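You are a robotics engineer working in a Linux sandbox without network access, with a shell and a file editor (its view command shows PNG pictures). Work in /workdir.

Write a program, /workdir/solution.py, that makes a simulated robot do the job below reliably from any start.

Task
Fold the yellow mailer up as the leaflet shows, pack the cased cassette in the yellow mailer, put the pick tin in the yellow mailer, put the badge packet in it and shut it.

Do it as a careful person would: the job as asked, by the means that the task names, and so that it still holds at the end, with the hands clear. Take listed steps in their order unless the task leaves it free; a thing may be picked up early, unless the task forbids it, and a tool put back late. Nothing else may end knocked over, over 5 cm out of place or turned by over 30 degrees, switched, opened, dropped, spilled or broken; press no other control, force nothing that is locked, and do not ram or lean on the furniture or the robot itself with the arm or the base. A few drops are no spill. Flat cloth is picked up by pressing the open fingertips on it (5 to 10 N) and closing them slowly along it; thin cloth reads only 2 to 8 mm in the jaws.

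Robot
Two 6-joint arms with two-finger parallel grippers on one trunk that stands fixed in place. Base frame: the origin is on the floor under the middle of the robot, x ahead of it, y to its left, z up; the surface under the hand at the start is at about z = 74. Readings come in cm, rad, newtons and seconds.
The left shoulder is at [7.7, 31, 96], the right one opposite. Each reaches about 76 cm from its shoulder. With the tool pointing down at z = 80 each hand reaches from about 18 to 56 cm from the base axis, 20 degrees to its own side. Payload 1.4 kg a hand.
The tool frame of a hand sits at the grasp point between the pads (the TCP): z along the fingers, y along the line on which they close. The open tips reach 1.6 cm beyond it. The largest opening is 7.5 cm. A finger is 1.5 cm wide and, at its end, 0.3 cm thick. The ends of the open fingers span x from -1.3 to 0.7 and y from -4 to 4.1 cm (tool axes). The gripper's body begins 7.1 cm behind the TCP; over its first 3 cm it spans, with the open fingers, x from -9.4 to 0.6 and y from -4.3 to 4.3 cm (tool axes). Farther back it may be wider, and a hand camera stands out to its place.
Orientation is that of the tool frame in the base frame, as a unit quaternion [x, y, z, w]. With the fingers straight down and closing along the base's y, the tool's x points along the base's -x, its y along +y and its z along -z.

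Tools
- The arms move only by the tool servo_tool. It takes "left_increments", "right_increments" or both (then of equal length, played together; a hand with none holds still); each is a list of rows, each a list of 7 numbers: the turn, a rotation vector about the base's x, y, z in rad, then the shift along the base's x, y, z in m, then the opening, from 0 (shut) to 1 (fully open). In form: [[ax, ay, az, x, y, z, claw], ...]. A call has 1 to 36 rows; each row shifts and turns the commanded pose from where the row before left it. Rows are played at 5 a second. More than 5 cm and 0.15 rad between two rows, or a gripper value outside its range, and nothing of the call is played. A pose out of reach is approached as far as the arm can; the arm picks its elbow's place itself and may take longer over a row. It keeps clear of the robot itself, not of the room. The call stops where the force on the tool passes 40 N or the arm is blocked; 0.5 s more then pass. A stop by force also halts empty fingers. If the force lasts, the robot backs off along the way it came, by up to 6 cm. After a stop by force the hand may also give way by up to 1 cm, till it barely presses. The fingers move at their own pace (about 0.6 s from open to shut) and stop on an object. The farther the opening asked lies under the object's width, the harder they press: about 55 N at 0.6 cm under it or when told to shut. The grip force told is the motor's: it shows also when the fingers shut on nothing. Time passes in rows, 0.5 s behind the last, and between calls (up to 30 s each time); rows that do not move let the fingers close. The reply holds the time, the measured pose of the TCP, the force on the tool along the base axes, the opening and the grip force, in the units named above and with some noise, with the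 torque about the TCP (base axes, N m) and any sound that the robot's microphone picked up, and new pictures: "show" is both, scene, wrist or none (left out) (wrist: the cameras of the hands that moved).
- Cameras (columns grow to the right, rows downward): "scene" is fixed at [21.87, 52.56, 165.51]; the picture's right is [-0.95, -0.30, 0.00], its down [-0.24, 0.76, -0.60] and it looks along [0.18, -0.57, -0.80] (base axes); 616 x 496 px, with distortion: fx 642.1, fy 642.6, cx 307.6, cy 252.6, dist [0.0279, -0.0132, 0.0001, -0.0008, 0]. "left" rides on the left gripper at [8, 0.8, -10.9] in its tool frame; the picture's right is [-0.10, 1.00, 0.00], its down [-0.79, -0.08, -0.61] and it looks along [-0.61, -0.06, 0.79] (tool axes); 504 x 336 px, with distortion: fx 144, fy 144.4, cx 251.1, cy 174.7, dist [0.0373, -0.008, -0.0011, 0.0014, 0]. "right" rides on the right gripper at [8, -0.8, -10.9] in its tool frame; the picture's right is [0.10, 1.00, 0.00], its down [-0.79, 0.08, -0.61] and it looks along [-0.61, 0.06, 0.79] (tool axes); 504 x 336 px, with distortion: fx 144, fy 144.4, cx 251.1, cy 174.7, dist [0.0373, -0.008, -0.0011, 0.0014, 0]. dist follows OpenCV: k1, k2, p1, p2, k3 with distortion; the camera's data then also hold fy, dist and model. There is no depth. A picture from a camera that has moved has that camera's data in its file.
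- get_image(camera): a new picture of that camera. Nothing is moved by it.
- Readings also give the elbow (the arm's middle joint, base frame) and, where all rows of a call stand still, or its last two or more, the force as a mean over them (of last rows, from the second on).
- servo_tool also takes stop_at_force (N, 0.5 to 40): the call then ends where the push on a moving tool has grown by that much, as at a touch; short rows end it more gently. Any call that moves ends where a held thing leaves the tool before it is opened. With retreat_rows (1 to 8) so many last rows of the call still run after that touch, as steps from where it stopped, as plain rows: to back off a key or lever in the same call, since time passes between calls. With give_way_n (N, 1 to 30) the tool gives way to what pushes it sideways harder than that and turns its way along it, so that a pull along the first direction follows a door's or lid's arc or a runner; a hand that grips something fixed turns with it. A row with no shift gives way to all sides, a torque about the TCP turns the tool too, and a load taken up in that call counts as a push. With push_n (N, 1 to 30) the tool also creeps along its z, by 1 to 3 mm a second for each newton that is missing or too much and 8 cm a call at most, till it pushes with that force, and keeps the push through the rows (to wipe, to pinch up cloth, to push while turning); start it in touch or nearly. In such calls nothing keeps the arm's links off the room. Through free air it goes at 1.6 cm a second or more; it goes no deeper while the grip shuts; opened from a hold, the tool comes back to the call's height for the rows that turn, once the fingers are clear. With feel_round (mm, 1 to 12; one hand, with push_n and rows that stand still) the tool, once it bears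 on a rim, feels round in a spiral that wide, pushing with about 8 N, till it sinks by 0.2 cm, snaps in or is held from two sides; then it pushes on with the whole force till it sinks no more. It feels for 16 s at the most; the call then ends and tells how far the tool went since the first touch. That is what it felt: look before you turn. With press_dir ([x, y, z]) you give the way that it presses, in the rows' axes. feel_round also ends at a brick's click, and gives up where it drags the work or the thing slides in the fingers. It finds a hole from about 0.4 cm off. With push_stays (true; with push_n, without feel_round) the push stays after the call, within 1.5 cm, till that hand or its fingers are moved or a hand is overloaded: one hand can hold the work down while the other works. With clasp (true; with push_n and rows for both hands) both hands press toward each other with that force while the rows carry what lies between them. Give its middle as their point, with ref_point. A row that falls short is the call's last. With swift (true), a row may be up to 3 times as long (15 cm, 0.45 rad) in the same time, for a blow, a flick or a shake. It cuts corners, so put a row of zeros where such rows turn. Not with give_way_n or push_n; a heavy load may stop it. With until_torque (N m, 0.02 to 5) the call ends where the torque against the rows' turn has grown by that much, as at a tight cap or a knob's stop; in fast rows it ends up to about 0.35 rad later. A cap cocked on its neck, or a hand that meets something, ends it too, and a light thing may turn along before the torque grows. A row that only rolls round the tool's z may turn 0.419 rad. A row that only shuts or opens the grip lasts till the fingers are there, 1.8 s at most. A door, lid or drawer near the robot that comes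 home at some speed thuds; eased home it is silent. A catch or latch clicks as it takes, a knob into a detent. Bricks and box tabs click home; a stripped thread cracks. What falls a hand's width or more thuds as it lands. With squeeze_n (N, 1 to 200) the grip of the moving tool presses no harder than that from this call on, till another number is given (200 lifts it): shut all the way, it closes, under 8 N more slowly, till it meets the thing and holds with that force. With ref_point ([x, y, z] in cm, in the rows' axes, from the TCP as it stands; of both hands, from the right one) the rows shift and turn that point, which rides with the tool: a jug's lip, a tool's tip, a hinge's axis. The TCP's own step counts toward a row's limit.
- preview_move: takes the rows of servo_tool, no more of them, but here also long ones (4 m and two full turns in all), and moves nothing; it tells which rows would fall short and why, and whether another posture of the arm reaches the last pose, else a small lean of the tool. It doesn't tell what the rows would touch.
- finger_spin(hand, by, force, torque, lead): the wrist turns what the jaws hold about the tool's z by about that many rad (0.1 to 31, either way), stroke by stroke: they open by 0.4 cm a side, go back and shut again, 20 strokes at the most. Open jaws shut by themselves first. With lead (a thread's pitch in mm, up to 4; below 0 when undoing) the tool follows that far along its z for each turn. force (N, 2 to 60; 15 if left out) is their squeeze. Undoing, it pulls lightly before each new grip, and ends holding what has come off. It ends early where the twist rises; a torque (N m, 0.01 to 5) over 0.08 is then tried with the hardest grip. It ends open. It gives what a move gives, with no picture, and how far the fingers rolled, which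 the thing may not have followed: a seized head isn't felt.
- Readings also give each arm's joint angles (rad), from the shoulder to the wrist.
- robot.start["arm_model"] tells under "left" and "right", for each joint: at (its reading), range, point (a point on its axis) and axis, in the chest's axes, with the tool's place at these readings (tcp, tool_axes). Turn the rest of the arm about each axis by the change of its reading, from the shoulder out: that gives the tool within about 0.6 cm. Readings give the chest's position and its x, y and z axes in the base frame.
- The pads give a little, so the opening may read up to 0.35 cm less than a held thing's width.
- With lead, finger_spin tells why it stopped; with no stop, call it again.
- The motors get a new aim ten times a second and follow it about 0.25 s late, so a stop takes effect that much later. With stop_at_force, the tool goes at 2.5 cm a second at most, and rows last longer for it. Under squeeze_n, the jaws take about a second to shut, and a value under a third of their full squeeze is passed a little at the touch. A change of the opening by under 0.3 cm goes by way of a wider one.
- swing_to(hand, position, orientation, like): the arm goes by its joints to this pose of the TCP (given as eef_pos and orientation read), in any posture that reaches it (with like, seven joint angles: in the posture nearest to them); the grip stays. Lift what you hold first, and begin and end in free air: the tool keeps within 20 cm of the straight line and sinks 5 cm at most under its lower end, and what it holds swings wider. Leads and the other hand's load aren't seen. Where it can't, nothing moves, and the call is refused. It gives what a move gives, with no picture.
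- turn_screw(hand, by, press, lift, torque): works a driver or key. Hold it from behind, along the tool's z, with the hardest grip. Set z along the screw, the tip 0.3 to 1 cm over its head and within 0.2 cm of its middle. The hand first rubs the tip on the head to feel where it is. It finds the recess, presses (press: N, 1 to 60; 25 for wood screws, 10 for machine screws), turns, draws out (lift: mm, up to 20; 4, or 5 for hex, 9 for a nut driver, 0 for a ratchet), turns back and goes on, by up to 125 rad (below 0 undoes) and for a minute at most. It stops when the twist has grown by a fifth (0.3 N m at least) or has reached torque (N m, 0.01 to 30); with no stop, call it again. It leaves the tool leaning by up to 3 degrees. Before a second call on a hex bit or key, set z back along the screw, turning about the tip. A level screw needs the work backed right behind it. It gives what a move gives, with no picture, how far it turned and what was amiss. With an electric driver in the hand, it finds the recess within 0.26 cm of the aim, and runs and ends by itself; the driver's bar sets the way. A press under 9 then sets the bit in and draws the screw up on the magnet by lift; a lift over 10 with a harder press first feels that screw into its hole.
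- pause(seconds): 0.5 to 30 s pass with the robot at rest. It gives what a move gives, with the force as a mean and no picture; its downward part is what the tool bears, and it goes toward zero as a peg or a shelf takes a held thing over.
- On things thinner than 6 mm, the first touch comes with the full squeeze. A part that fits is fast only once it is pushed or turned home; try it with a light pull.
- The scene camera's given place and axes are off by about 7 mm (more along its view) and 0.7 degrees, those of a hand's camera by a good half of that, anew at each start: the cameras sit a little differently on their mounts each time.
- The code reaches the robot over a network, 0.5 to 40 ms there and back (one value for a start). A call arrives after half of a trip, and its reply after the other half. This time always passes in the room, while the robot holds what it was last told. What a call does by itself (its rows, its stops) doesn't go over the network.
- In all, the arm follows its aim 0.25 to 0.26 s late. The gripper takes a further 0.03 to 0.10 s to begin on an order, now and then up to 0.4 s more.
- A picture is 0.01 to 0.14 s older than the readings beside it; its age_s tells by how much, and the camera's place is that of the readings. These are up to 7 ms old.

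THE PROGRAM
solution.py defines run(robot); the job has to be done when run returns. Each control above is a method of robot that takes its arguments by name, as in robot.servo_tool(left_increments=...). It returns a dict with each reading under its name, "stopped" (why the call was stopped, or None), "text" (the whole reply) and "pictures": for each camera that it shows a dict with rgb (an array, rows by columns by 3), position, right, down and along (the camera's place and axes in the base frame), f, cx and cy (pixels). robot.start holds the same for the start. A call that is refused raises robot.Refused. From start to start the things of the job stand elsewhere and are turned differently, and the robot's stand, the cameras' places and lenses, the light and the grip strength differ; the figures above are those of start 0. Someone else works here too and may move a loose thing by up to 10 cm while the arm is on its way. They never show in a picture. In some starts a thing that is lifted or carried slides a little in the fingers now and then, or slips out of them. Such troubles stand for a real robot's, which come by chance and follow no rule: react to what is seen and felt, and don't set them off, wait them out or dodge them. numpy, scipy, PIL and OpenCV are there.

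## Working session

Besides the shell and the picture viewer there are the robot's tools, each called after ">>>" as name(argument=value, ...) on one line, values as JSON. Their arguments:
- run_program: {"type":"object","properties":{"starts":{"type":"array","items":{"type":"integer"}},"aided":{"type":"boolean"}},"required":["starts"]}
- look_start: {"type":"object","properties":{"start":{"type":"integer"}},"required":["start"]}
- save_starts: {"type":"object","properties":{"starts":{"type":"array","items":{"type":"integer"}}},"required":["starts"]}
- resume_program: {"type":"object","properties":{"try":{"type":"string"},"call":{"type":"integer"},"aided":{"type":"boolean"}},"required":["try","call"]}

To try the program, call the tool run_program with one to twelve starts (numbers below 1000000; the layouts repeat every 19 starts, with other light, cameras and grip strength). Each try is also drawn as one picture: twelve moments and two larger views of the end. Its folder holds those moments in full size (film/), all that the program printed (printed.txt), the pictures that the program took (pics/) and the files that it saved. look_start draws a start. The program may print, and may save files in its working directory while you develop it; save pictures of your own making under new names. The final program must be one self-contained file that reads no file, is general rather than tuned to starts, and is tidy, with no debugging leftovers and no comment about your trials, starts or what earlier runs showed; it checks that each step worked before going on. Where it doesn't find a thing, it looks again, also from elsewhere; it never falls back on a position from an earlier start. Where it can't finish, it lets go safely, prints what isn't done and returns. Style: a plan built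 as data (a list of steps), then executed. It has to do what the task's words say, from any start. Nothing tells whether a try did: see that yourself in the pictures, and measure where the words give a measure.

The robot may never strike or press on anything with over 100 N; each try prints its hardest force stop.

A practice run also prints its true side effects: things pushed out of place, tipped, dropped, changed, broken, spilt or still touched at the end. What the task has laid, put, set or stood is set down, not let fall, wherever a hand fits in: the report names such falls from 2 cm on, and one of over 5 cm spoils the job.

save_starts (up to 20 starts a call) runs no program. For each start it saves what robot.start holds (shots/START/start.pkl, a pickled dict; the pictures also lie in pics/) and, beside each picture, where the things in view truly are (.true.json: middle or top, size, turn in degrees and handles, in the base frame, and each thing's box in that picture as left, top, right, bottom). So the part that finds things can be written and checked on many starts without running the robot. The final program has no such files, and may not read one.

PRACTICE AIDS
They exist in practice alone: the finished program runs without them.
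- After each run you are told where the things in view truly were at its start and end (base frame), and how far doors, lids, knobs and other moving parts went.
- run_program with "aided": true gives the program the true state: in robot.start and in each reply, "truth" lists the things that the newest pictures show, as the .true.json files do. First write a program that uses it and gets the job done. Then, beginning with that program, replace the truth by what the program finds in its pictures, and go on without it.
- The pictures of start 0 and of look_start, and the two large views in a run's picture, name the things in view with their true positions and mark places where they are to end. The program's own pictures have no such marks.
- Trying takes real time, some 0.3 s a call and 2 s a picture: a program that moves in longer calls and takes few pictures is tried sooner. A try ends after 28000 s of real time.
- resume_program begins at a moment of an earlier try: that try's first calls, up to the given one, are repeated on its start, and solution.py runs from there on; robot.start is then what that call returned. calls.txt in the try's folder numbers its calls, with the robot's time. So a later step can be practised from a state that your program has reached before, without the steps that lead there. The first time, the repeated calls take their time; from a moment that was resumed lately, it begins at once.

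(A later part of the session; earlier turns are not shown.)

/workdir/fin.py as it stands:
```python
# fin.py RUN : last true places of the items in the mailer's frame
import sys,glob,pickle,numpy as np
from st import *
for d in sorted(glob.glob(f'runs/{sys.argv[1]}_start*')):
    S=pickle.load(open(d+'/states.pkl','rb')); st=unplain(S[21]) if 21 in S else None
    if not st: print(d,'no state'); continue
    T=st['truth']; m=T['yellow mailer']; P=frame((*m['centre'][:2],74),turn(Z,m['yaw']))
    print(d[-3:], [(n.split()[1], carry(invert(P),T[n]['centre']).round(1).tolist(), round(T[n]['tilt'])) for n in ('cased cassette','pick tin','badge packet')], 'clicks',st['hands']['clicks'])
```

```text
truly, at the end (base frame, cm): yellow mailer left wall top middle [39.7, 7.1, 81.5], turned to 86.1 degrees (shut 90.0, open 0.0); yellow mailer right wall top middle [40.3, -10.9, 81.5], turned to 88.0 degrees (shut 90.0, open 0.0); yellow mailer left front ear middle [36.2, 7.0, 77.9], turned to 89.5 degrees (shut 90.0, open 0.0); yellow mailer left outer wall middle [39.7, 7.5, 77.8], turned to 89.6 degrees (shut 90.0, open 0.0); yellow mailer left lid wing middle [40.6, 6.4, 78.6], turned to 89.2 degrees (shut 90.0, open 0.0); yellow mailer left inner wall middle [39.7, 6.8, 77.9], turned to 93.3 degrees (shut 90.0, open 0.0); yellow mailer right front ear middle [36.8, -11.0, 77.9], turned to 89.5 degrees (shut 90.0, open 0.0); yellow mailer right outer wall middle [40.3, -11.2, 77.8], turned to 89.6 degrees (shut 90.0, open 0.0); yellow mailer right inner wall middle [40.3, -10.5, 77.9], turned to 91.5 degrees (shut 90.0, open 0.0); yellow mailer right lid wing middle [41.2, -10.1, 78.6], turned to 89.1 degrees (shut 90.0, open 0.0); yellow mailer lid middle [40.8, -1.8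, 81.3], turned to 96.5 degrees (shut 90.0, open 0.0); yellow mailer tuck flap middle [34.8, -2.1, 77.9], turned to 82.4 degrees (shut 90.0, open 0.0); yellow mailer front wall middle [33.9, -2.1, 77.8], turned to 85.7 degrees (shut 90.0, open 0.0); purple plug middle [43.4, 46.1, 74.6], turned 0.0 degrees; blue plug middle [40.4, 47.7, 74.6], turned 0.0 degrees; yellow plug middle [37.4, 51.8, 74.6], turned 0.0 degrees
truly, parts that move: yellow mailer front wall turns from 90 (shut) to 0 (open) degrees: -0 at the start, -0 to 144.1 on the way, 85.7 at the end; yellow mailer right front ear turns from 90 (shut) to 0 (open) degrees: -0 at the start, -20.7 to 162.6 on the way, 89.5 at the end; yellow mailer left inner wall turns from 90 (shut) to 0 (open) degrees: 0 at the start, -0.2 to 119.4 on the way, 93.3 at the end; yellow mailer left wall top turns from 90 (shut) to 0 (open) degrees: 0 at the start, -0.3 to 98.8 on the way, 86.1 at the end; yellow mailer left outer wall turns from 90 (shut) to 0 (open) degrees: -0 at the start, -0.1 to 90.4 on the way, 89.6 at the end; yellow mailer left front ear turns from 90 (shut) to 0 (open) degrees: -0 at the start, -20.7 to 164.5 on the way, 89.5 at the end; yellow mailer left back ear turns from 90 (shut) to 0 (open) degrees: 0 at the start, 0 to 172 on the way, 89.5 at the end; yellow mailer right outer wall turns from 90 (shut) to 0 (open) degrees: -0 at the start, -0.1 to 90.4 on the way, 89.6 at the end
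Not yet done: square the blank up.
Not yet done: square the blank up.
The mailer is folded, packed and shut.

start 218: the program ran to its end; ended at 659 s after 538 calls; force stops 0; side effects: none; picture: runs/101_start218/film.png
truly, at the start (base frame, cm): yellow mailer middle [39.5, -17.7, 74.1], turned -100.0 degrees; cased cassette middle [36.0, -46.9, 77.4], turned 4.0 degrees; yellow mailer inside top [39.9, -17.8, 74.3], turned -100.0 degrees; pick tin middle [51.8, 9.9, 74.8], turned 173.0 degrees; badge packet middle [41.9, 17.4, 74.8], turned 154.0 degrees; yellow mailer right front ear middle [28.2, -27.6, 74.1], turned to -0.0 degrees (shut 90.0, open 0.0); yellow mailer right outer wall middle [37.3, -30.5, 74.1], turned to -0.0 degrees (shut 90.0, open 0.0); yellow mailer left front ear middle [32.1, -4.6, 74.1], turned to -0.0 degrees (shut 90.0, open 0.0); yellow mailer right wall top middle [36.6, -34.4, 74.1], turned to 0.0 degrees (shut 90.0, open 0.0); yellow mailer front wall middle [30.1, -16.1, 74.1], turned to -0.0 degrees (shut 90.0, open 0.0); yellow mailer right inner wall middle [36.0, -38.3, 74.1], turned to 0.0 degrees (shut 90.0, open 0.0); yellow mailer right back ear middle [46.8, -30.7, 74.1], turned to 0.0 degrees (shut 90.0, open 0.0); yellow mailer left wall top middle [42.3, -0.9, 74.1], turned to 0.0 degrees (shut 90.0, open 0.0); yellow mailer left inner wall middle [43.0, 2.9, 74.1], turned to 0.0 degrees (shut 90.0, open 0.0); yellow mailer left outer wall middle [41.6, -4.9, 74.1], turned to -0.0 degrees (shut 90.0, open 0.0); yellow mailer back wall middle [48.9, -19.3, 74.1], turned to -0.0 degrees (shut 90.0, open 0.0)
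truly, at the end (base frame, cm): yellow mailer left wall top middle [38.3, 6.8, 81.5], turned to 86.3 degrees (shut 90.0, open 0.0); yellow mailer right wall top middle [38.5, -11.2, 81.5], turned to 88.4 degrees (shut 90.0, open 0.0); yellow mailer left front ear middle [34.8, 6.8, 77.9], turned to 89.5 degrees (shut 90.0, open 0.0); yellow mailer left outer wall middle [38.3, 7.2, 77.8], turned to 89.6 degrees (shut 90.0, open 0.0); yellow mailer left lid wing middle [39.3, 6.1, 78.6], turned to 89.2 degrees (shut 90.0, open 0.0); yellow mailer left inner wall middle [38.3, 6.5, 77.9], turned to 93.1 degrees (shut 90.0, open 0.0); yellow mailer right front ear middle [34.9, -11.2, 77.9], turned to 89.5 degrees (shut 90.0, open 0.0); yellow mailer right outer wall middle [38.5, -11.5, 77.8], turned to 89.6 degrees (shut 90.0, open 0.0); yellow mailer right inner wall middle [38.5, -10.8, 77.9], turned to 91.0 degrees (shut 90.0, open 0.0); yellow mailer right lid wing middle [39.4, -10.4, 78.6], turned to 89.2 degrees (shut 90.0, open 0.0); purple plug middle [38.4, 31.1, 74.6], turned 0.0 degrees; blue plug middle [35.4, 32.7, 74.6], turned 0.0 degrees; yellow mailer lid middle [39.3, -2.2, 81.3], turned to 96.6 degrees (shut 90.0, open 0.0); yellow mailer tuck flap middle [33.2, -2.2, 77.9], turned to 82.2 degrees (shut 90.0, open 0.0); yellow mailer front wall middle [32.2, -2.2, 77.8], turned to 84.9 degrees (shut 90.0, open 0.0); yellow plug middle [32.4, 36.8, 74.6], turned 0.0 degrees
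truly, parts that move: yellow mailer right front ear turns from 90 (shut) to 0 (open) degrees: -0 at the start, -21.1 to 164.5 on the way, 89.5 at the end; yellow mailer right outer wall turns from 90 (shut) to 0 (open) degrees: -0 at the start, -0.2 to 90.4 on the way, 89.6 at the end; yellow mailer left front ear turns from 90 (shut) to 0 (open) degrees: -0 at the start, -21.1 to 164.6 on the way, 89.5 at the end; yellow mailer right wall top turns from 90 (shut) to 0 (open) degrees: 0 at the start, -0.1 to 90.9 on the way, 88.4 at the end; yellow mailer front wall turns from 90 (shut) to 0 (open) degrees: -0 at the start, -0 to 144.2 on the way, 84.9 at the end; yellow mailer right inner wall turns from 90 (shut) to 0 (open) degrees: 0 at the start, -0.2 to 120.6 on the way, 91 at the end; yellow mailer right back ear turns from 90 (shut) to 0 (open) degrees: 0 at the start, 0 to 172 on the way, 89.5 at the end; yellow mailer left wall top turns from 90 (shut) to 0 (open) degrees: 0 at the start, 0 to 99 on the way, 86.3 at the end
The mailer is folded, packed and shut.

start 219: the program ran to its end; ended at 724 s after 606 calls; force stops 0; side effects: none; picture: runs/101_start219/film.png
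truly, at the start (base frame, cm): yellow mailer middle [27.3, 4.9, 74.1], turned -65.0 degrees; cased cassette middle [43.7, -29.6, 77.4], turned -3.0 degrees; yellow mailer inside top [27.6, 5.1, 74.3], turned -65.0 degrees; pick tin middle [49.7, 34.9, 74.8], turned -50.0 degrees; badge packet middle [34.1, 32.8, 74.8], turned -130.0 degrees; yellow mailer right outer wall middle [32.7, -6.9, 74.1], turned to -0.0 degrees (shut 90.0, open 0.0); yellow mailer right wall top middle [34.4, -10.5, 74.1], turned to 0.0 degrees (shut 90.0, open 0.0); yellow mailer left back ear middle [30.9, 19.5, 74.1], turned to 0.0 degrees (shut 90.0, open 0.0); yellow mailer right inner wall middle [36.1, -14.0, 74.1], turned to 0.0 degrees (shut 90.0, open 0.0); yellow mailer left lid wing middle [39.9, 22.8, 74.1], turned to 0.0 degrees (shut 90.0, open 0.0); yellow mailer right front ear middle [23.6, -9.6, 74.1], turned to -0.0 degrees (shut 90.0, open 0.0); yellow mailer right back ear middle [40.7, -1.7, 74.1], turned to 0.0 degrees (shut 90.0, open 0.0); yellow mailer back wall middle [36.0, 9.0, 74.1], turned to -0.0 degrees (shut 90.0, open 0.0); yellow mailer left outer wall middle [21.8, 16.7, 74.1], turned to -0.0 degrees (shut 90.0, open 0.0); yellow mailer lid middle [44.5, 12.9, 74.1], turned to -0.0 degrees (shut 90.0, open 0.0); yellow mailer left wall top middle [20.2, 20.4, 74.1], turned to 0.0 degrees (shut 90.0, open 0.0)
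truly, at the end (base frame, cm): yellow mailer left wall top middle [37.6, 8.1, 81.5], turned to 86.2 degrees (shut 90.0, open 0.0); yellow mailer right wall top middle [38.6, -10.0, 81.5], turned to 88.1 degrees (shut 90.0, open 0.0); yellow mailer left front ear middle [34.1, 7.8, 77.9], turned to 89.5 degrees (shut 90.0, open 0.0); yellow mailer left outer wall middle [37.6, 8.4, 77.8], turned to 89.6 degrees (shut 90.0, open 0.0); yellow mailer left lid wing middle [38.5, 7.3, 78.6], turned to 89.2 degrees (shut 90.0, open 0.0); yellow mailer left inner wall middle [37.6, 7.7, 77.9], turned to 93.2 degrees (shut 90.0, open 0.0); yellow mailer left back ear middle [41.2, 8.2, 77.9], turned to 89.5 degrees (shut 90.0, open 0.0); yellow mailer right front ear middle [35.0, -10.2, 77.9], turned to 89.5 degrees (shut 90.0, open 0.0); yellow mailer right outer wall middle [38.6, -10.3, 77.8], turned to 89.6 degrees (shut 90.0, open 0.0); yellow mailer right inner wall middle [38.6, -9.6, 77.9], turned to 91.3 degrees (shut 90.0, open 0.0); yellow mailer right lid wing middle [39.4, -9.1, 78.6], turned to 89.2 degrees (shut 90.0, open 0.0); yellow mailer lid middle [38.9, -0.9, 81.3], turned to 96.5 degrees (shut 90.0, open 0.0); yellow mailer tuck flap middle [32.8, -1.2, 77.9], turned to 82.4 degrees (shut 90.0, open 0.0); yellow mailer front wall middle [31.9, -1.3, 77.8], turned to 85.2 degrees (shut 90.0, open 0.0); yellow mailer back wall middle [44.3, -0.6, 77.8], turned to 84.8 degrees (shut 90.0, open 0.0); purple plug middle [28.4, 46.1, 74.6], turned 0.0 degrees
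truly, parts that move: yellow mailer right outer wall turns from 90 (shut) to 0 (open) degrees: -0 at the start, -0.2 to 90.4 on the way, 89.6 at the end; yellow mailer right wall top turns from 90 (shut) to 0 (open) degrees: 0 at the start, -0.3 to 90.9 on the way, 88.1 at the end; yellow mailer left back ear turns from 90 (shut) to 0 (open) degrees: 0 at the start, 0 to 172 on the way, 89.5 at the end; yellow mailer right inner wall turns from 90 (shut) to 0 (open) degrees: 0 at the start, -0.1 to 120.4 on the way, 91.3 at the end; yellow mailer left lid wing turns from 90 (shut) to 0 (open) degrees: 0 at the start, 0 to 94.7 on the way, 89.2 at the end; yellow mailer right front ear turns from 90 (shut) to 0 (open) degrees: -0 at the start, -23.5 to 164.7 on the way, 89.5 at the end; yellow mailer right back ear turns from 90 (shut) to 0 (open) degrees: 0 at the start, 0 to 172 on the way, 89.5 at the end; yellow mailer back wall turns from 90 (shut) to 0 (open) degrees: -0 at the start, -0.1 to 92.3 on the way, 84.8 at the end
Not yet done: square the blank up.
The mailer is folded, packed and shut.

start 220: the program ran to its end; ended at 692 s after 574 calls; force stops 1, the hardest at 40 N; side effects: none; picture: runs/101_start220/film.png
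truly, at the start (base frame, cm): yellow mailer middle [36.1, -6.6, 74.1], turned -104.0 degrees; cased cassette middle [48.9, -35.2, 77.4], turned -15.0 degrees; yellow mailer inside top [36.5, -6.6, 74.3], turned -104.0 degrees; pick tin middle [42.4, 25.5, 74.8], turned -108.0 degrees; badge packet middle [32.8, 20.9, 74.8], turned 57.0 degrees; yellow mailer left inner wall middle [41.0, 13.8, 74.1], turned to 0.0 degrees (shut 90.0, open 0.0); yellow mailer left wall top middle [40.1, 10.0, 74.1], turned to 0.0 degrees (shut 90.0, open 0.0); yellow mailer left outer wall middle [39.1, 6.1, 74.1], turned to -0.0 degrees (shut 90.0, open 0.0); yellow mailer left front ear middle [29.7, 7.0, 74.1], turned to -0.0 degrees (shut 90.0, open 0.0); yellow mailer left back ear middle [48.0, 2.6, 74.1], turned to 0.0 degrees (shut 90.0, open 0.0); yellow mailer front wall middle [26.8, -4.3, 74.1], turned to -0.0 degrees (shut 90.0, open 0.0); purple plug middle [33.4, 41.1, 74.6], turned 0.0 degrees; yellow mailer back wall middle [45.4, -8.8, 74.1], turned to -0.0 degrees (shut 90.0, open 0.0); yellow mailer left lid wing middle [57.1, -0.4, 74.1], turned to 0.0 degrees (shut 90.0, open 0.0); yellow mailer right inner wall middle [31.2, -26.9, 74.1], turned to 0.0 degrees (shut 90.0, open 0.0); blue plug middle [30.4, 42.7, 74.6], turned 0.0 degrees
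truly, at the end (base frame, cm): yellow mailer middle [37.1, -1.1, 74.1], turned -91.0 degrees; yellow mailer left wall top middle [37.2, 7.9, 81.5], turned to 85.0 degrees (shut 90.0, open 0.0); yellow mailer left front ear middle [33.6, 8.0, 77.9], turned to 89.5 degrees (shut 90.0, open 0.0); yellow mailer left outer wall middle [37.2, 8.3, 77.8], turned to 89.6 degrees (shut 90.0, open 0.0); yellow mailer right wall top middle [37.0, -10.1, 81.5], turned to 87.1 degrees (shut 90.0, open 0.0); yellow mailer left lid wing middle [38.2, 7.1, 78.5], turned to 89.2 degrees (shut 90.0, open 0.0); yellow mailer left inner wall middle [37.2, 7.5, 77.9], turned to 94.4 degrees (shut 90.0, open 0.0); yellow mailer left back ear middle [40.8, 7.9, 77.9], turned to 89.5 degrees (shut 90.0, open 0.0); yellow mailer right front ear middle [33.4, -10.1, 77.9], turned to 89.5 degrees (shut 90.0, open 0.0); yellow mailer right outer wall middle [37.0, -10.5, 77.8], turned to 89.6 degrees (shut 90.0, open 0.0); yellow mailer right inner wall middle [37.0, -9.8, 77.9], turned to 92.5 degrees (shut 90.0, open 0.0); yellow mailer right lid wing middle [38.0, -9.4, 78.5], turned to 89.0 degrees (shut 90.0, open 0.0); yellow mailer lid middle [38.0, -1.1, 81.3], turned to 97.1 degrees (shut 90.0, open 0.0); yellow mailer tuck flap middle [31.9, -1.0, 77.8], turned to 81.7 degrees (shut 90.0, open 0.0); yellow mailer front wall middle [30.9, -1.0, 77.8], turned to 84.5 degrees (shut 90.0, open 0.0); yellow mailer back wall middle [43.4, -1.2, 77.8], turned to 84.3 degrees (shut 90.0, open 0.0)
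truly, parts that move: yellow mailer left inner wall turns from 90 (shut) to 0 (open) degrees: 0 at the start, -0.1 to 120.4 on the way, 94.4 at the end; yellow mailer left wall top turns from 90 (shut) to 0 (open) degrees: 0 at the start, -0.1 to 91.5 on the way, 85 at the end; yellow mailer left outer wall turns from 90 (shut) to 0 (open) degrees: -0 at the start, -0.1 to 90.4 on the way, 89.6 at the end; yellow mailer left front ear turns from 90 (shut) to 0 (open) degrees: -0 at the start, -21.4 to 163.7 on the way, 89.5 at the end; yellow mailer left back ear turns from 90 (shut) to 0 (open) degrees: 0 at the start, 0 to 172 on the way, 89.5 at the end; yellow mailer front wall turns from 90 (shut) to 0 (open) degrees: -0 at the start, -0 to 144.6 on the way, 84.5 at the end; yellow mailer back wall turns from 90 (shut) to 0 (open) degrees: -0 at the start, -0 to 92.3 on the way, 84.3 at the end; yellow mailer left lid wing turns from 90 (shut) to 0 (open) degrees: 0 at the start, -1.7 to 95.4 on the way, 89.2 at the end
The mailer is folded, packed and shut.

start 221: the program ran to its end; ended at 647 s after 528 calls; force stops 0; side effects: none; picture: runs/101_start221/film.png
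truly, at the start (base frame, cm): yellow mailer middle [34.1, -0.6, 74.1], turned -107.0 degrees; cased cassette middle [41.4, -32.4, 77.4], turned -41.0 degrees; yellow mailer inside top [34.5, -0.8, 74.3], turned -107.0 degrees; pick tin middle [59.6, 20.8, 74.8], turned 5.0 degrees; badge packet middle [48.0, 32.3, 74.8], turned 97.0 degrees; yellow mailer left front ear middle [28.6, 13.3, 74.1], turned to -0.0 degrees (shut 90.0, open 0.0); yellow mailer left outer wall middle [38.0, 11.8, 74.1], turned to -0.0 degrees (shut 90.0, open 0.0); yellow mailer left wall top middle [39.1, 15.6, 74.1], turned to 0.0 degrees (shut 90.0, open 0.0); yellow mailer right outer wall middle [30.2, -13.1, 74.1], turned to -0.0 degrees (shut 90.0, open 0.0); yellow mailer left inner wall middle [40.3, 19.3, 74.1], turned to 0.0 degrees (shut 90.0, open 0.0); yellow mailer right wall top middle [29.1, -16.9, 74.1], turned to 0.0 degrees (shut 90.0, open 0.0); yellow mailer front wall middle [25.0, 2.2, 74.1], turned to -0.0 degrees (shut 90.0, open 0.0); yellow mailer right back ear middle [39.6, -14.6, 74.1], turned to 0.0 degrees (shut 90.0, open 0.0); yellow mailer right inner wall middle [27.9, -20.6, 74.1], turned to 0.0 degrees (shut 90.0, open 0.0); yellow mailer right front ear middle [21.7, -9.0, 74.1], turned to -0.0 degrees (shut 90.0, open 0.0); yellow mailer left back ear middle [46.5, 7.7, 74.1], turned to 0.0 degrees (shut 90.0, open 0.0)
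truly, at the end (base frame, cm): yellow mailer left wall top middle [39.6, 7.6, 81.5], turned to 86.2 degrees (shut 90.0, open 0.0); yellow mailer left front ear middle [36.1, 7.6, 77.8], turned to 89.5 degrees (shut 90.0, open 0.0); yellow mailer right wall top middle [40.0, -10.4, 81.5], turned to 86.9 degrees (shut 90.0, open 0.0); yellow mailer left outer wall middle [39.6, 8.0, 77.8], turned to 89.6 degrees (shut 90.0, open 0.0); yellow mailer left lid wing middle [40.4, 6.9, 78.6], turned to 89.2 degrees (shut 90.0, open 0.0); yellow mailer left inner wall middle [39.6, 7.3, 77.9], turned to 93.3 degrees (shut 90.0, open 0.0); yellow mailer right front ear middle [36.5, -10.5, 77.8], turned to 89.5 degrees (shut 90.0, open 0.0); yellow mailer right outer wall middle [40.0, -10.7, 77.8], turned to 89.6 degrees (shut 90.0, open 0.0); yellow mailer right inner wall middle [40.0, -10.0, 77.9], turned to 92.5 degrees (shut 90.0, open 0.0); yellow mailer right lid wing middle [40.8, -9.6, 78.6], turned to 89.2 degrees (shut 90.0, open 0.0); yellow mailer lid middle [40.6, -1.4, 81.3], turned to 96.0 degrees (shut 90.0, open 0.0); yellow mailer tuck flap middle [34.5, -1.5, 77.9], turned to 83.0 degrees (shut 90.0, open 0.0); yellow mailer front wall middle [33.7, -1.5, 77.8], turned to 86.3 degrees (shut 90.0, open 0.0); purple plug middle [33.4, 46.1, 74.6], turned 0.0 degrees; blue plug middle [30.4, 47.7, 74.6], turned 0.0 degrees
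truly, parts that move: yellow mailer left front ear turns from 90 (shut) to 0 (open) degrees: -0 at the start, -23.6 to 165.6 on the way, 89.5 at the end; yellow mailer left outer wall turns from 90 (shut) to 0 (open) degrees: -0 at the start, -0.4 to 90.4 on the way, 89.6 at the end; yellow mailer left wall top turns from 90 (shut) to 0 (open) degrees: 0 at the start, -0.1 to 99.1 on the way, 86.2 at the end; yellow mailer right outer wall turns from 90 (shut) to 0 (open) degrees: -0 at the start, -0.4 to 90.4 on the way, 89.6 at the end; yellow mailer left inner wall turns from 90 (shut) to 0 (open) degrees: 0 at the start, -0.1 to 120.1 on the way, 93.3 at the end; yellow mailer right wall top turns from 90 (shut) to 0 (open) degrees: 0 at the start, -0.3 to 90.1 on the way, 86.9 at the end; yellow mailer front wall turns from 90 (shut) to 0 (open) degrees: -0 at the start, -0 to 145.1 on the way, 86.3 at the end; yellow mailer right back ear turns from 90 (shut) to 0 (open) degrees: 0 at the start, 0 to 172 on the way, 89.5 at the end
The mailer is folded, packed and shut.

start 222: the program ran to its end; ended at 806 s after 682 calls; force stops 1, the hardest at 40 N; side effects: none; picture: runs/101_start222/film.png
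truly, at the start (base frame, cm): yellow mailer middle [28.2, 2.4, 74.1], turned -107.0 degrees; cased cassette middle [47.6, -38.7, 77.4], turned -3.0 degrees; yellow mailer inside top [28.6, 2.3, 74.3], turned -107.0 degrees; pick tin middle [50.4, 20.4, 74.8], turned -64.0 degrees; badge packet middle [21.9, 33.7, 74.8], turned 34.0 degrees; yellow mailer left inner wall middle [34.4, 22.4, 74.1], turned to 0.0 degrees (shut 90.0, open 0.0); yellow mailer left wall top middle [33.3, 18.6, 74.1], turned to 0.0 degrees (shut 90.0, open 0.0); yellow mailer right outer wall middle [24.3, -10.0, 74.1], turned to -0.0 degrees (shut 90.0, open 0.0); yellow mailer left outer wall middle [32.1, 14.8, 74.1], turned to -0.0 degrees (shut 90.0, open 0.0); yellow mailer right back ear middle [33.7, -11.5, 74.1], turned to 0.0 degrees (shut 90.0, open 0.0); yellow mailer right wall top middle [23.1, -13.8, 74.1], turned to 0.0 degrees (shut 90.0, open 0.0); yellow mailer right front ear middle [15.7, -5.9, 74.1], turned to -0.0 degrees (shut 90.0, open 0.0); yellow mailer back wall middle [37.3, -0.4, 74.1], turned to -0.0 degrees (shut 90.0, open 0.0); yellow mailer left front ear middle [22.7, 16.3, 74.1], turned to -0.0 degrees (shut 90.0, open 0.0); yellow mailer left back ear middle [40.7, 10.7, 74.1], turned to 0.0 degrees (shut 90.0, open 0.0); yellow mailer right inner wall middle [22.0, -17.5, 74.1], turned to 0.0 degrees (shut 90.0, open 0.0)
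truly, at the end (base frame, cm): yellow mailer left wall top middle [38.7, 7.9, 81.5], turned to 85.9 degrees (shut 90.0, open 0.0); yellow mailer left front ear middle [35.1, 8.1, 77.9], turned to 89.5 degrees (shut 90.0, open 0.0); yellow mailer right wall top middle [37.6, -10.1, 81.5], turned to 87.9 degrees (shut 90.0, open 0.0); yellow mailer left outer wall middle [38.7, 8.2, 77.8], turned to 89.6 degrees (shut 90.0, open 0.0); yellow mailer left inner wall middle [38.6, 7.5, 77.9], turned to 93.6 degrees (shut 90.0, open 0.0); yellow mailer left lid wing middle [39.5, 7.0, 78.6], turned to 89.2 degrees (shut 90.0, open 0.0); yellow mailer right front ear middle [34.1, -9.9, 77.9], turned to 89.5 degrees (shut 90.0, open 0.0); yellow mailer right outer wall middle [37.6, -10.5, 77.8], turned to 89.6 degrees (shut 90.0, open 0.0); yellow mailer right lid wing middle [38.6, -9.4, 78.6], turned to 89.2 degrees (shut 90.0, open 0.0); yellow mailer right inner wall middle [37.6, -9.8, 77.9], turned to 91.5 degrees (shut 90.0, open 0.0); yellow mailer lid middle [39.0, -1.2, 81.3], turned to 96.6 degrees (shut 90.0, open 0.0); yellow mailer tuck flap middle [32.9, -0.8, 77.9], turned to 82.3 degrees (shut 90.0, open 0.0); yellow mailer front wall middle [32.0, -0.8, 77.8], turned to 85.5 degrees (shut 90.0, open 0.0); yellow mailer back wall middle [44.4, -1.5, 77.8], turned to 84.7 degrees (shut 90.0, open 0.0); purple plug middle [28.4, 41.1, 74.6], turned 0.0 degrees; orange plug middle [52.4, 47.7, 74.6], turned 0.0 degrees
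truly, parts that move: yellow mailer left inner wall turns from 90 (shut) to 0 (open) degrees: 0 at the start, 0 to 116.7 on the way, 93.6 at the end; yellow mailer left wall top turns from 90 (shut) to 0 (open) degrees: 0 at the start, -0.1 to 99.1 on the way, 85.9 at the end; yellow mailer right outer wall turns from 90 (shut) to 0 (open) degrees: -0 at the start, -0 to 90.4 on the way, 89.6 at the end; yellow mailer left outer wall turns from 90 (shut) to 0 (open) degrees: -0 at the start, -0.1 to 90.4 on the way, 89.6 at the end; yellow mailer right back ear turns from 90 (shut) to 0 (open) degrees: 0 at the start, 0 to 172 on the way, 89.5 at the end; yellow mailer right wall top turns from 90 (shut) to 0 (open) degrees: 0 at the start, 0 to 90.8 on the way, 87.9 at the end; yellow mailer right front ear turns from 90 (shut) to 0 (open) degrees: -0 at the start, -21.9 to 165 on the way, 89.5 at the end; yellow mailer back wall turns from 90 (shut) to 0 (open) degrees: -0 at the start, -0 to 92.3 on the way, 84.7 at the end
Trouble (make room for folding): the arms stopped in row 3 (left hand): the force on the tool passed its limit at 40 N (the readings are from after the stop); the commanded pose is now the measured one.
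Not yet done: make room for folding.
Not yet done: square the blank up.
Trouble (pack the badge packet): the fingers do not get down beside the badge packet.
Not yet done: pack the badge packet.
Trouble (pack the badge packet): the fingers do not get down beside the badge packet.
Not yet done: pack the badge packet.
The mailer is folded, packed and shut.

start 223: the program ran to its end; ended at 695 s after 584 calls; force stops 1, the hardest at 40 N; side effects: none; picture: runs/101_start223/film.png
truly, at the start (base frame, cm): yellow mailer middle [44.2, -7.7, 74.1], turned -109.0 degrees; cased cassette middle [47.1, -42.4, 77.4], turned -21.0 degrees; yellow mailer inside top [44.6, -7.8, 74.3], turned -109.0 degrees; pick tin middle [69.8, 14.3, 74.8], turned 36.0 degrees; badge packet middle [51.2, 26.2, 74.8], turned 70.0 degrees; yellow mailer right front ear middle [31.5, -15.7, 74.1], turned to -0.0 degrees (shut 90.0, open 0.0); yellow mailer right outer wall middle [40.0, -20.0, 74.1], turned to -0.0 degrees (shut 90.0, open 0.0); red plug middle [34.4, 42.1, 74.6], turned 0.0 degrees; yellow mailer right wall top middle [38.7, -23.8, 74.1], turned to 0.0 degrees (shut 90.0, open 0.0); yellow plug middle [37.4, 41.8, 74.6], turned 0.0 degrees; yellow mailer right inner wall middle [37.4, -27.5, 74.1], turned to 0.0 degrees (shut 90.0, open 0.0); yellow mailer front wall middle [35.2, -4.6, 74.1], turned to -0.0 degrees (shut 90.0, open 0.0); blue plug middle [40.4, 37.7, 74.6], turned 0.0 degrees; yellow mailer right back ear middle [49.3, -21.8, 74.1], turned to 0.0 degrees (shut 90.0, open 0.0); purple plug middle [43.4, 36.1, 74.6], turned 0.0 degrees; modular synthesiser middle [53.3, 56.5, 77.1], turned -90.0 degrees
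truly, at the end (base frame, cm): yellow mailer left wall top middle [36.8, 7.4, 81.5], turned to 86.1 degrees (shut 90.0, open 0.0); yellow mailer left front ear middle [33.3, 7.4, 77.9], turned to 89.5 degrees (shut 90.0, open 0.0); yellow mailer left outer wall middle [36.8, 7.8, 77.8], turned to 89.6 degrees (shut 90.0, open 0.0); yellow mailer right wall top middle [37.0, -10.6, 81.5], turned to 87.2 degrees (shut 90.0, open 0.0); yellow mailer left lid wing middle [37.7, 6.7, 78.6], turned to 89.2 degrees (shut 90.0, open 0.0); yellow mailer left inner wall middle [36.8, 7.1, 77.9], turned to 93.3 degrees (shut 90.0, open 0.0); yellow mailer right front ear middle [33.5, -10.6, 77.9], turned to 89.5 degrees (shut 90.0, open 0.0); yellow mailer right outer wall middle [37.0, -10.9, 77.8], turned to 89.6 degrees (shut 90.0, open 0.0); yellow mailer right lid wing middle [37.9, -9.8, 78.6], turned to 89.2 degrees (shut 90.0, open 0.0); yellow mailer right inner wall middle [37.0, -10.2, 77.9], turned to 92.3 degrees (shut 90.0, open 0.0); yellow mailer lid middle [37.8, -1.6, 81.3], turned to 96.5 degrees (shut 90.0, open 0.0); yellow mailer tuck flap middle [31.7, -1.6, 77.9], turned to 82.4 degrees (shut 90.0, open 0.0); yellow mailer front wall middle [30.7, -1.6, 77.8], turned to 85.4 degrees (shut 90.0, open 0.0); yellow mailer back wall middle [43.2, -1.5, 77.8], turned to 84.6 degrees (shut 90.0, open 0.0); purple plug middle [43.4, 36.1, 74.6], turned 0.0 degrees; blue plug middle [40.4, 37.7, 74.6], turned 0.0 degrees
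truly, parts that move: yellow mailer right front ear turns from 90 (shut) to 0 (open) degrees: -0 at the start, -19.3 to 165.2 on the way, 89.5 at the end; yellow mailer right outer wall turns from 90 (shut) to 0 (open) degrees: -0 at the start, -0.5 to 90.4 on the way, 89.6 at the end; yellow mailer right wall top turns from 90 (shut) to 0 (open) degrees: 0 at the start, -0.2 to 90.2 on the way, 87.2 at the end; yellow mailer right inner wall turns from 90 (shut) to 0 (open) degrees: 0 at the start, -0.1 to 120.3 on the way, 92.3 at the end; yellow mailer front wall turns from 90 (shut) to 0 (open) degrees: -0 at the start, -0.1 to 143.6 on the way, 85.4 at the end; yellow mailer right back ear turns from 90 (shut) to 0 (open) degrees: 0 at the start, 0 to 172 on the way, 89.5 at the end; yellow mailer left front ear turns from 90 (shut) to 0 (open) degrees: -0 at the start, -19.3 to 164.5 on the way, 89.5 at the end; yellow mailer left outer wall turns from 90 (shut) to 0 (open) degrees: -0 at the start, -0.2 to 90.4 on the way, 89.6 at the end
Not yet done: square the blank up.
Trouble (stand the front wall up): the arms stopped in row 4 (left hand): the force on the tool passed its limit at 40 N (the readings are from after the stop); the commanded pose is now the measured one.
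Not yet done: stand the front wall up.
The mailer is folded, packed and shut.
```

View /workdir/runs/101_start216/film.png

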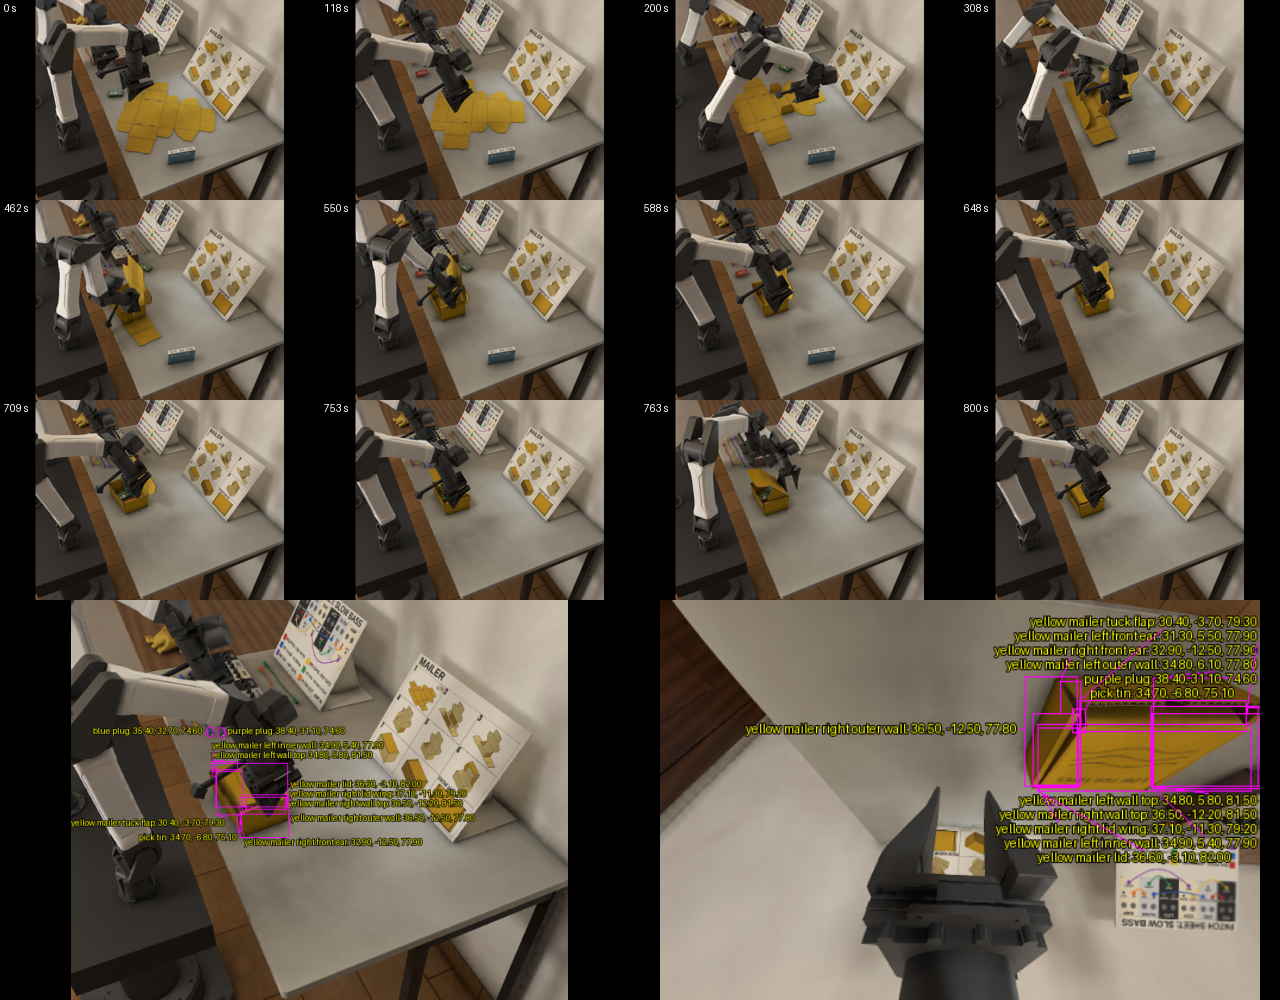

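```bash
cd /workdir && sed -n '/^def things_to_pack/,/^class/p' dev/e_items.py | head -30; grep -n "^def \|^[A-Z_]* =" dev/g_items.py; ls runs/101_start216/pics | tail -30 | tr '\n' ' '
```

```text
def things_to_pack():
    return [Item("cased cassette", "right", -1.5, [(10.9, 1.7, 6.9), (10.9, 6.9, 1.7)], (200, 22, 0.19), 7),
            Item("pick tin", "left", 3.2, [(7.1, 4.7, 1.6)], (-6, 16, 0.27), 0.6),
            Item("badge packet", "left", -3.1, [(7.0, 5.0, 1.6)], (145, 53, 0.13), 7)]


# ---------------------------------------------------------------- free room on the table

class Room:
5:def survey(job):
27:def find(job, item):
38:def is_too_far(job, item):
45:def draw_near(job, item):
68:def is_hemmed_in(job, item):
74:def draw_clear(job, item):
107:def free_up(job, item):
116:def gather(job):
121:def all_in_reach(job):
125:def flat_place(job, y):
131:SWEPT_LOW = [(27, -3, 19)]
132:SWEPT_TALL = {"ears": [(35.5, 8.5, 29), (29.5, -1.5, 9), (26.5, -16, 0)], "walls": [(36.5, -16, 10.5), (22, 0, 33)]}
135:def barred(job, item, middle, stages):
149:def in_the_way(job, middle, stage, margin):
157:def way_out(job, item, middle, stage):
163:def choose_middle(job):
187:def make_room(job, stage):
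194:def has_room(job, stage):
199:def square_up(job):
228:def is_square(job):
238:PACKING_PLACE = squared(40, -3)
241:def packing_grasps(item, skews=(0, 12, -12)):
247:def all_grasps():
251:def holding(item, grasp, skewed=False):
259:def hovering(job, item, tool, box):
266:def can_take(job, item, pose, grasp, box):
274:def packing_poses(job, item, grasp):
289:def way_in(job, item, pose, box, **limits):
300:def can_pack(job, item, pose, margin, **limits):
306:def sidle_up(item, tool):
316:def pick_up(job, item, plan):
344:def descend(job, side, poses, opening, step=1.5):
354:def lower(job, item, tool, above):
361:def release(job, item, above):
367:def set_down(job, item, tool):
372:def free_places(job, item, is_barred):
389:def way_aside(job, item, is_barred):
403:def move_aside(job, item, plan):
410:def peek(job, item):
420:def pack(job, name):
450:def is_packed(job, name):
645_scene.json 645_scene.png 646_right.json 646_right.png 647_left.json 647_left.png 648_scene.json 648_scene.png 649_right.json 649_right.png 650_left.json 650_left.png 655_scene.json 655_scene.png 656_right.json 656_right.png 657_left.json 657_left.png 675_scene.json 675_scene.png 676_right.json 676_right.png 677_left.json 677_left.png 682_scene.json 682_scene.png 683_right.json 683_right.png 684_left.json 684_left.png 
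```

```bash
cd /workdir && sed -n '236,451p' dev/g_items.py; for r in 08 09; do for k in 0 1 2 3 4 5 6 7 8 9; do python3 fin.py $r$k 2>/dev/null | grep -v "no state"; done; done | cut -c1-130 | tail -32
```

```text
Grasp = namedtuple("Grasp", "skew short lean flip")

PACKING_PLACE = squared(40, -3)


def packing_grasps(item, skews=(0, 12, -12)):
    """The grasps with which the wrist passes the upright lid."""
    leans = (20, 26) if item.size[0] < 8 else (0, 10) if item.size[2] > 3 else [0]
    return [Grasp(*values) for values in product(skews, [0], leans, (0, 180))]


def all_grasps():
    return [Grasp(*values) for values in product((0, 12, -12, 24, -24), (0, 1.5), (0, 15, 30, -20, -30, 40), (0, 180))]


def holding(item, grasp, skewed=False):
    """The tool's pose in an item's frame. A skewed grasp turns the item square as the fingers shut."""
    height = max(item.size[2] - 2.5, 0.3 + 0.65 * np.sin(np.radians(abs(grasp.lean))))
    skew = grasp.skew * skewed
    tool = put((-grasp.short, 0, height - item.size[2] / 2), attitude(skew, grasp.lean, skew))
    return frame(rotation=turn(Z, grasp.flip)) @ tool


def hovering(job, item, tool, box):
    """Where the hand can take its last look, or None; a standing item shows its colour only from the side."""
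    aside = tool[:3, 1] * np.sign(tool[1, 1])
    poses = [frame(7 * Z + distance * aside) @ tool for distance in ((12, -12, 8) if item.size[2] > 3 else [0])]
    return next((pose for pose in poses if pose[1, 3] > -50 and job.is_clear(item.side, [pose], box)), None)


def can_take(job, item, pose, grasp, box):
    tool = pose @ holding(item, grasp, True)
    tips = carry(tool, list(product((-2, 0.7), (-4.3, 4.3), [1])))
    return ((item.size[2] > 3 or job.room.is_free(item.footprint(pose, -2, 1.3)).all())
            and not any(other.covers(tips, 0).any() for other in job.loose(item))
            and job.is_clear(item.side, [tool, raised(tool, 9)], box) and hovering(job, item, tool, box) is not None)


def packing_poses(job, item, grasp):
    """In the mailer's frame: the tool beside the box, over it and down in it.
    A standing cassette goes along the back wall; the lying things go on the floor, or on a lying cassette."""
    cassette, height = job.items["cased cassette"], CARD + item.size[2] / 2
    if item.size[2] > 3:
        place = frame((item.slot, 3.4, height), turn(X, 6) @ turn(Z, 180))
    elif item is cassette:
        place = frame((item.slot, 0, height), turn(Z, 180))
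    else:
        place = frame((item.slot, -1.7, height + cassette.size[2] * (cassette.size[2] < 3)), turn(Z, 90))
    tool = place @ holding(item, grasp._replace(flip=0))
    above = frame((0, -2.4 if item.size[2] > 3 else -0.5, 10)) @ tool
    return frame((SIDES[item.side] * 19 - item.slot, -2, 1)) @ above, above, tool


def way_in(job, item, pose, box, **limits):
    """A grasp for packing an item that lies at this pose, and the way from there to the box; None if there is none."""
    for grasp in packing_grasps(item, **limits):
        if can_take(job, item, pose, grasp, box):
            start = raised(pose @ holding(item, grasp, True), 5)
            way = job.way_round(item.side, start, box @ packing_poses(job, item, grasp)[0], box)
            if way:
                return grasp, [start, *way]
    return None


def can_pack(job, item, pose, margin, **limits):
    """Whether an item could be packed from a pose, even if the box came to stand a little nearer to it than planned."""
    box = frame(unit((pose - PACKING_PLACE)[:3, 3] * (1, 1, 0)) * (1.5 + margin)) @ PACKING_PLACE
    return way_in(job, item, pose, box if job.box is None else job.box, **limits) is not None


def sidle_up(item, tool):
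    """A way round an item that barely fits the jaws: one finger comes down beside it and pushes, the other follows."""
    def tipped(angle, push):
        aside = JAWS / 2 - item.size[1] / 2 + push
        return about(carry(tool, (0, JAWS / 2 - aside, 1.6)), along, angle) @ tool @ frame((0, -aside, 0))

    along = unit(np.cross(Z, tool[:3, 1]))
    return [raised(tipped(17, -1.4), 3), tipped(17, -1.4), tipped(17, 0.8), tipped(0, 1.3)]


def pick_up(job, item, plan):
    """Lifts an item, looking again just before. The plan gives a grasp and a place for it, which are returned."""
    side, opening = item.side, min(JAWS, item.size[1] + 3.3)
    for _ in range(4):
        way = plan()
        if way is None:
            raise Trouble(f"there is no way to move the {item.name}")
        before, grasp = item.pose, way[0]
        tool = before @ holding(item, grasp, True)
        job.travel(side, hovering(job, item, tool, job.box), opening, rest=2)
        match, item.pose = item.fit(job.views(side), before)
        change = gap(before, item.pose)
        if match < 0.5:
            find(job, item)
        elif np.linalg.norm(change[:3]) < 2 and abs(change[5]) < 0.2:
            tool = item.pose @ holding(item, grasp, True)
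            tight = opening - item.size[1] < 1.5
            poses = sidle_up(item, tool) if tight else [raised(tool, 4), raised(tool, 2), tool]
            job.go(side, (raised(tool, 6), opening), base=WORLD)
            if descend(job, side, poses, opening, 0.8 if tight else 1.5) > 1.4:
                item.stuck = True
                raise Trouble(f"the fingers do not get down beside the {item.name}")
            job.pinch(side, item.size[1] - 0.5, item.size[1] + 0.4, squeeze_n=25)
            job.go(side, (raised(poses[-1], 4), 0), base=WORLD, step=1.5)
            return way
    raise Trouble(f"the {item.name} keeps moving")


def descend(job, side, poses, opening, step=1.5):
    """Takes a hand down through poses as long as nothing holds it up; returns how far it stays above the last."""
    for pose in poses:
        job.go(side, (pose, opening), base=WORLD, step=step, rest=1)
        height = job.hands.pose(side)[2, 3]
        if height > pose[2, 3] + 1.6:
            break
    return height - poses[-1][2, 3]


def lower(job, item, tool, above):
    """Takes the held item down till the tool is at this pose; returns how far it stays above that."""
    job.go(item.side, (above, 0), base=WORLD, step=3)
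    job.check_hold(item.side, item.size[1] - 0.5, item.size[1] + 0.4)
    return descend(job, item.side, [raised(tool, 4), raised(tool, 2), tool], 0)


def release(job, item, above):
    opening = min(JAWS, job.hands.width(item.side) + 1.0)
    job.grip(item.side, opening, rest=2)
    job.go(item.side, (above, opening), base=WORLD, step=1.5, squeeze_n=200)


def set_down(job, item, tool):
    lower(job, item, tool, raised(tool, 4))
    release(job, item, raised(tool, 4))


def free_places(job, item, is_barred):
    """Places on the item's side of the table from which it can be packed, the nearest first."""
    spots = product(np.arange(22, 62, 1.5), np.arange(6, 54, 1.5) * -SIDES[item.side])
    for x, y in sorted(spots, key=lambda xy: np.linalg.norm(xy - item.pose[:2, 3])):
        centre = np.array([[x, y, TABLE]])
        if not job.room.is_free(centre).all() or is_barred(centre):
            continue
        for yaw in range(-80, 100, 20):
            place = frame((x, y, item.pose[2, 3]), turn(Z, yaw))
            fingers = item.footprint(place, 0.5, 2)
            if (job.room.is_free(fingers).all() and item.footprint(place, 0, 0)[:, 1].min() > job.room.right
                    and not any(other.covers(fingers, 0.5).any() for other in job.loose(item))
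                    and not is_barred(item.footprint(place, 1.2, 1.2)) and can_pack(job, item, place, 1.2, skews=[0])):
                yield place
                yield place @ frame(rotation=turn(Z, 180))


def way_aside(job, item, is_barred):
    """A grasp, and a free place not barred to which it can take the item; None if there is none."""
    places = list(islice(free_places(job, item, is_barred), 100))
    for grasp in all_grasps():
        if places and can_take(job, item, item.pose, grasp, job.box):
            start = raised(item.pose @ holding(item, grasp, True), 4)
            for place in places:
                tool = place @ holding(item, grasp)
                between = [blend(start, raised(tool, 4), share) for share in (1, 0.75, 0.5, 0.25)]
                if job.is_clear(item.side, [tool, *between], job.box):
                    return grasp, place
    return None


def move_aside(job, item, plan):
    grasp, item.pose = pick_up(job, item, plan)
    set_down(job, item, item.pose @ holding(item, grasp))
    job.stand_by(item.side)
    find(job, item)


def peek(job, item):
    """Looks into the box from above and notes whether the item is there."""
    job.go(item.side, (leaning(0, -2, 12, 15), 4), rest=2)
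    views = job.look(1.5)
    reach = 2.2 if item.size[2] < 3 else 20
    item.packed = max(item.area_in_box(view, job.mailer.pose, reach) for view in views) > 4
    job.go(item.side, (leaning(SIDES[item.side] * 16, -4, 14, 20), 4))
    job.stand_by(item.side)


def pack(job, name):
    """Puts an item in the box. If it does not go down there, it is taken back to where it lay."""
    def near_box(points):
        return (abs(carry(invert(job.box), points)[:, 0]) < 19).any()

    item = job.items[name]
    if item.lifted:
        peek(job, item)
        if item.packed:
            return
    find(job, item)
    free_up(job, item)
    if way_in(job, item, item.pose, job.box) is None:
        move_aside(job, item, lambda: way_aside(job, item, near_box))
    grasp, way = pick_up(job, item, lambda: way_in(job, item, item.pose, job.box))
    item.lifted = True
    job.go(item.side, *[(pose, 0) for pose in way], base=WORLD, step=3)
    job.check_hold(item.side, item.size[1] - 0.5, item.size[1] + 0.4)
    job.look(1.5)
    _, above, tool = (job.box @ pose for pose in packing_poses(job, item, grasp))
    if lower(job, item, tool, above) > 2.5:
        job.go(item.side, *[(pose, 0) for pose in [above, *way[::-1]]], base=WORLD, step=3)
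        set_down(job, item, raised(way[0], -5))
        raise Trouble(f"the {name} does not go down into the box")
    if item.size[2] < 3:        # the tuck flap needs a gap behind the front wall
        job.go(item.side, (frame((0, 1.3, 0)) @ job.aim(item.side), 0), step=0.5)
    release(job, item, above)
    peek(job, item)


def is_packed(job, name):
    return job.items[name].packed
135 [('cassette', [-1.6, 4.1, 3.7], 90), ('tin', [3.2, -0.4, 1.1], 0), ('packet', [-3.2, -0.4, 1.1], 0)] clicks 4
137 [('cassette', [-1.3, 3.9, 3.7], 90), ('tin', [3.1, -0.4, 1.1], 0), ('packet', [-3.0, -1.2, 1.1], 0)] clicks 4
141 [('cassette', [-2.0, 3.8, 3.7], 90), ('tin', [3.1, -0.4, 1.1], 0), ('packet', [-3.1, -0.7, 1.1], 0)] clicks 4
142 [('cassette', [-1.9, 4.1, 3.7], 90), ('tin', [3.0, -0.3, 1.1], 0), ('packet', [-3.0, -0.4, 1.1], 0)] clicks 4
143 [('cassette', [-1.4, 4.2, 3.7], 90), ('tin', [3.1, -0.2, 1.1], 0), ('packet', [-3.1, -0.4, 1.1], 0)] clicks 4
147 [('cassette', [-0.9, 3.7, 3.7], 90), ('tin', [3.1, -0.8, 1.1], 0), ('packet', [-2.9, -0.6, 1.1], 0)] clicks 4
149 [('cassette', [-1.5, 4.0, 3.7], 90), ('tin', [3.1, -0.5, 1.1], 0), ('packet', [-3.1, -0.6, 1.1], 0)] clicks 4
151 [('cassette', [-1.7, 4.0, 3.7], 90), ('tin', [3.2, -0.5, 1.1], 0), ('packet', [-2.9, -0.4, 1.1], 0)] clicks 4
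152 [('cassette', [-1.5, 3.9, 3.7], 90), ('tin', [3.2, -0.5, 1.1], 0), ('packet', [-2.9, -0.6, 1.1], 0)] clicks 4
153 [('cassette', [-2.0, 3.8, 3.7], 90), ('tin', [3.3, -0.9, 1.1], 0), ('packet', [-2.9, -0.5, 1.1], 0)] clicks 4
154 [('cassette', [-1.9, 4.1, 3.7], 90), ('tin', [3.3, -0.4, 1.1], 0), ('packet', [-3.0, -0.4, 1.1], 0)] clicks 4
155 [('cassette', [-1.4, 3.8, 3.7], 90), ('tin', [3.2, -0.6, 1.1], 0), ('packet', [-3.0, -0.9, 1.1], 0)] clicks 4
156 [('cassette', [-1.4, 4.0, 3.7], 90), ('tin', [3.0, -0.4, 1.1], 0), ('packet', [-3.0, -0.8, 1.1], 0)] clicks 4
157 [('cassette', [-1.3, 4.0, 3.7], 90), ('tin', [3.2, -0.4, 1.1], 0), ('packet', [-3.0, -0.5, 1.1], 0)] clicks 4
158 [('cassette', [-1.3, 3.9, 3.7], 90), ('tin', [3.1, -0.7, 1.1], 0), ('packet', [-2.9, -0.5, 1.1], 0)] clicks 4
160 [('cassette', [-1.8, 4.1, 3.7], 90), ('tin', [3.0, -0.3, 1.1], 0), ('packet', [-3.2, -0.5, 1.1], 0)] clicks 4
161 [('cassette', [-1.4, 3.9, 3.7], 90), ('tin', [3.1, -0.6, 1.1], 0), ('packet', [-3.0, -0.7, 1.1], 0)] clicks 4
162 [('cassette', [-1.3, 4.1, 3.7], 90), ('tin', [3.1, -0.4, 1.1], 0), ('packet', [-3.1, -0.4, 1.1], 0)] clicks 4
163 [('cassette', [-1.9, 3.6, 3.7], 90), ('tin', [3.3, -0.8, 1.1], 0), ('packet', [-2.7, -0.9, 1.1], 0)] clicks 4
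169 [('cassette', [-1.2, 3.8, 3.7], 90), ('tin', [3.2, -0.7, 1.1], 0), ('packet', [-2.7, -0.7, 1.1], 0)] clicks 6
178 [('cassette', [-1.4, 4.1, 3.7], 90), ('tin', [3.1, -0.2, 1.1], 0), ('packet', [-3.1, -0.4, 1.1], 0)] clicks 4
179 [('cassette', [-1.8, 3.9, 3.7], 90), ('tin', [3.2, -0.7, 1.1], 0), ('packet', [-3.1, -0.6, 1.1], 0)] clicks 4
180 [('cassette', [-1.5, 4.0, 3.7], 90), ('tin', [3.1, -0.3, 1.1], 0), ('packet', [-3.0, -0.8, 1.1], 0)] clicks 4
183 [('cassette', [-1.8, 3.9, 3.7], 90), ('tin', [3.1, -0.5, 1.1], 0), ('packet', [-3.1, -0.6, 1.1], 0)] clicks 4
184 [('cassette', [-1.8, 3.7, 3.7], 90), ('tin', [3.3, -1.0, 1.1], 0), ('packet', [-2.8, -0.8, 1.1], 0)] clicks 4
185 [('cassette', [-1.3, 3.8, 3.7], 90), ('tin', [3.1, -0.7, 1.1], 0), ('packet', [-3.0, -0.7, 1.1], 0)] clicks 4
186 [('cassette', [-1.5, 3.9, 3.7], 90), ('tin', [3.1, -0.6, 1.1], 0), ('packet', [-3.0, -0.6, 1.1], 0)] clicks 4
187 [('cassette', [-1.9, 4.3, 3.7], 90), ('tin', [3.5, 0.1, 1.1], 0), ('packet', [-3.1, -0.4, 1.1], 0)] clicks 4
188 [('cassette', [-1.4, 3.7, 3.7], 90), ('tin', [3.4, -0.8, 1.1], 0), ('packet', [-2.8, -1.2, 1.1], 0)] clicks 4
189 [('cassette', [-1.9, 4.2, 3.7], 90), ('tin', [3.1, -0.5, 1.1], 0), ('packet', [-3.1, -0.2, 1.1], 0)] clicks 4
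190 [('cassette', [-1.9, 3.6, 3.7], 90), ('tin', [3.0, -0.9, 1.1], 0), ('packet', [-3.0, -0.8, 1.1], 0)] clicks 4
191 [('cassette', [-1.8, 3.8, 3.7], 90), ('tin', [3.3, -0.6, 1.1], 0), ('packet', [-3.0, -0.6, 1.1], 0)] clicks 4
```

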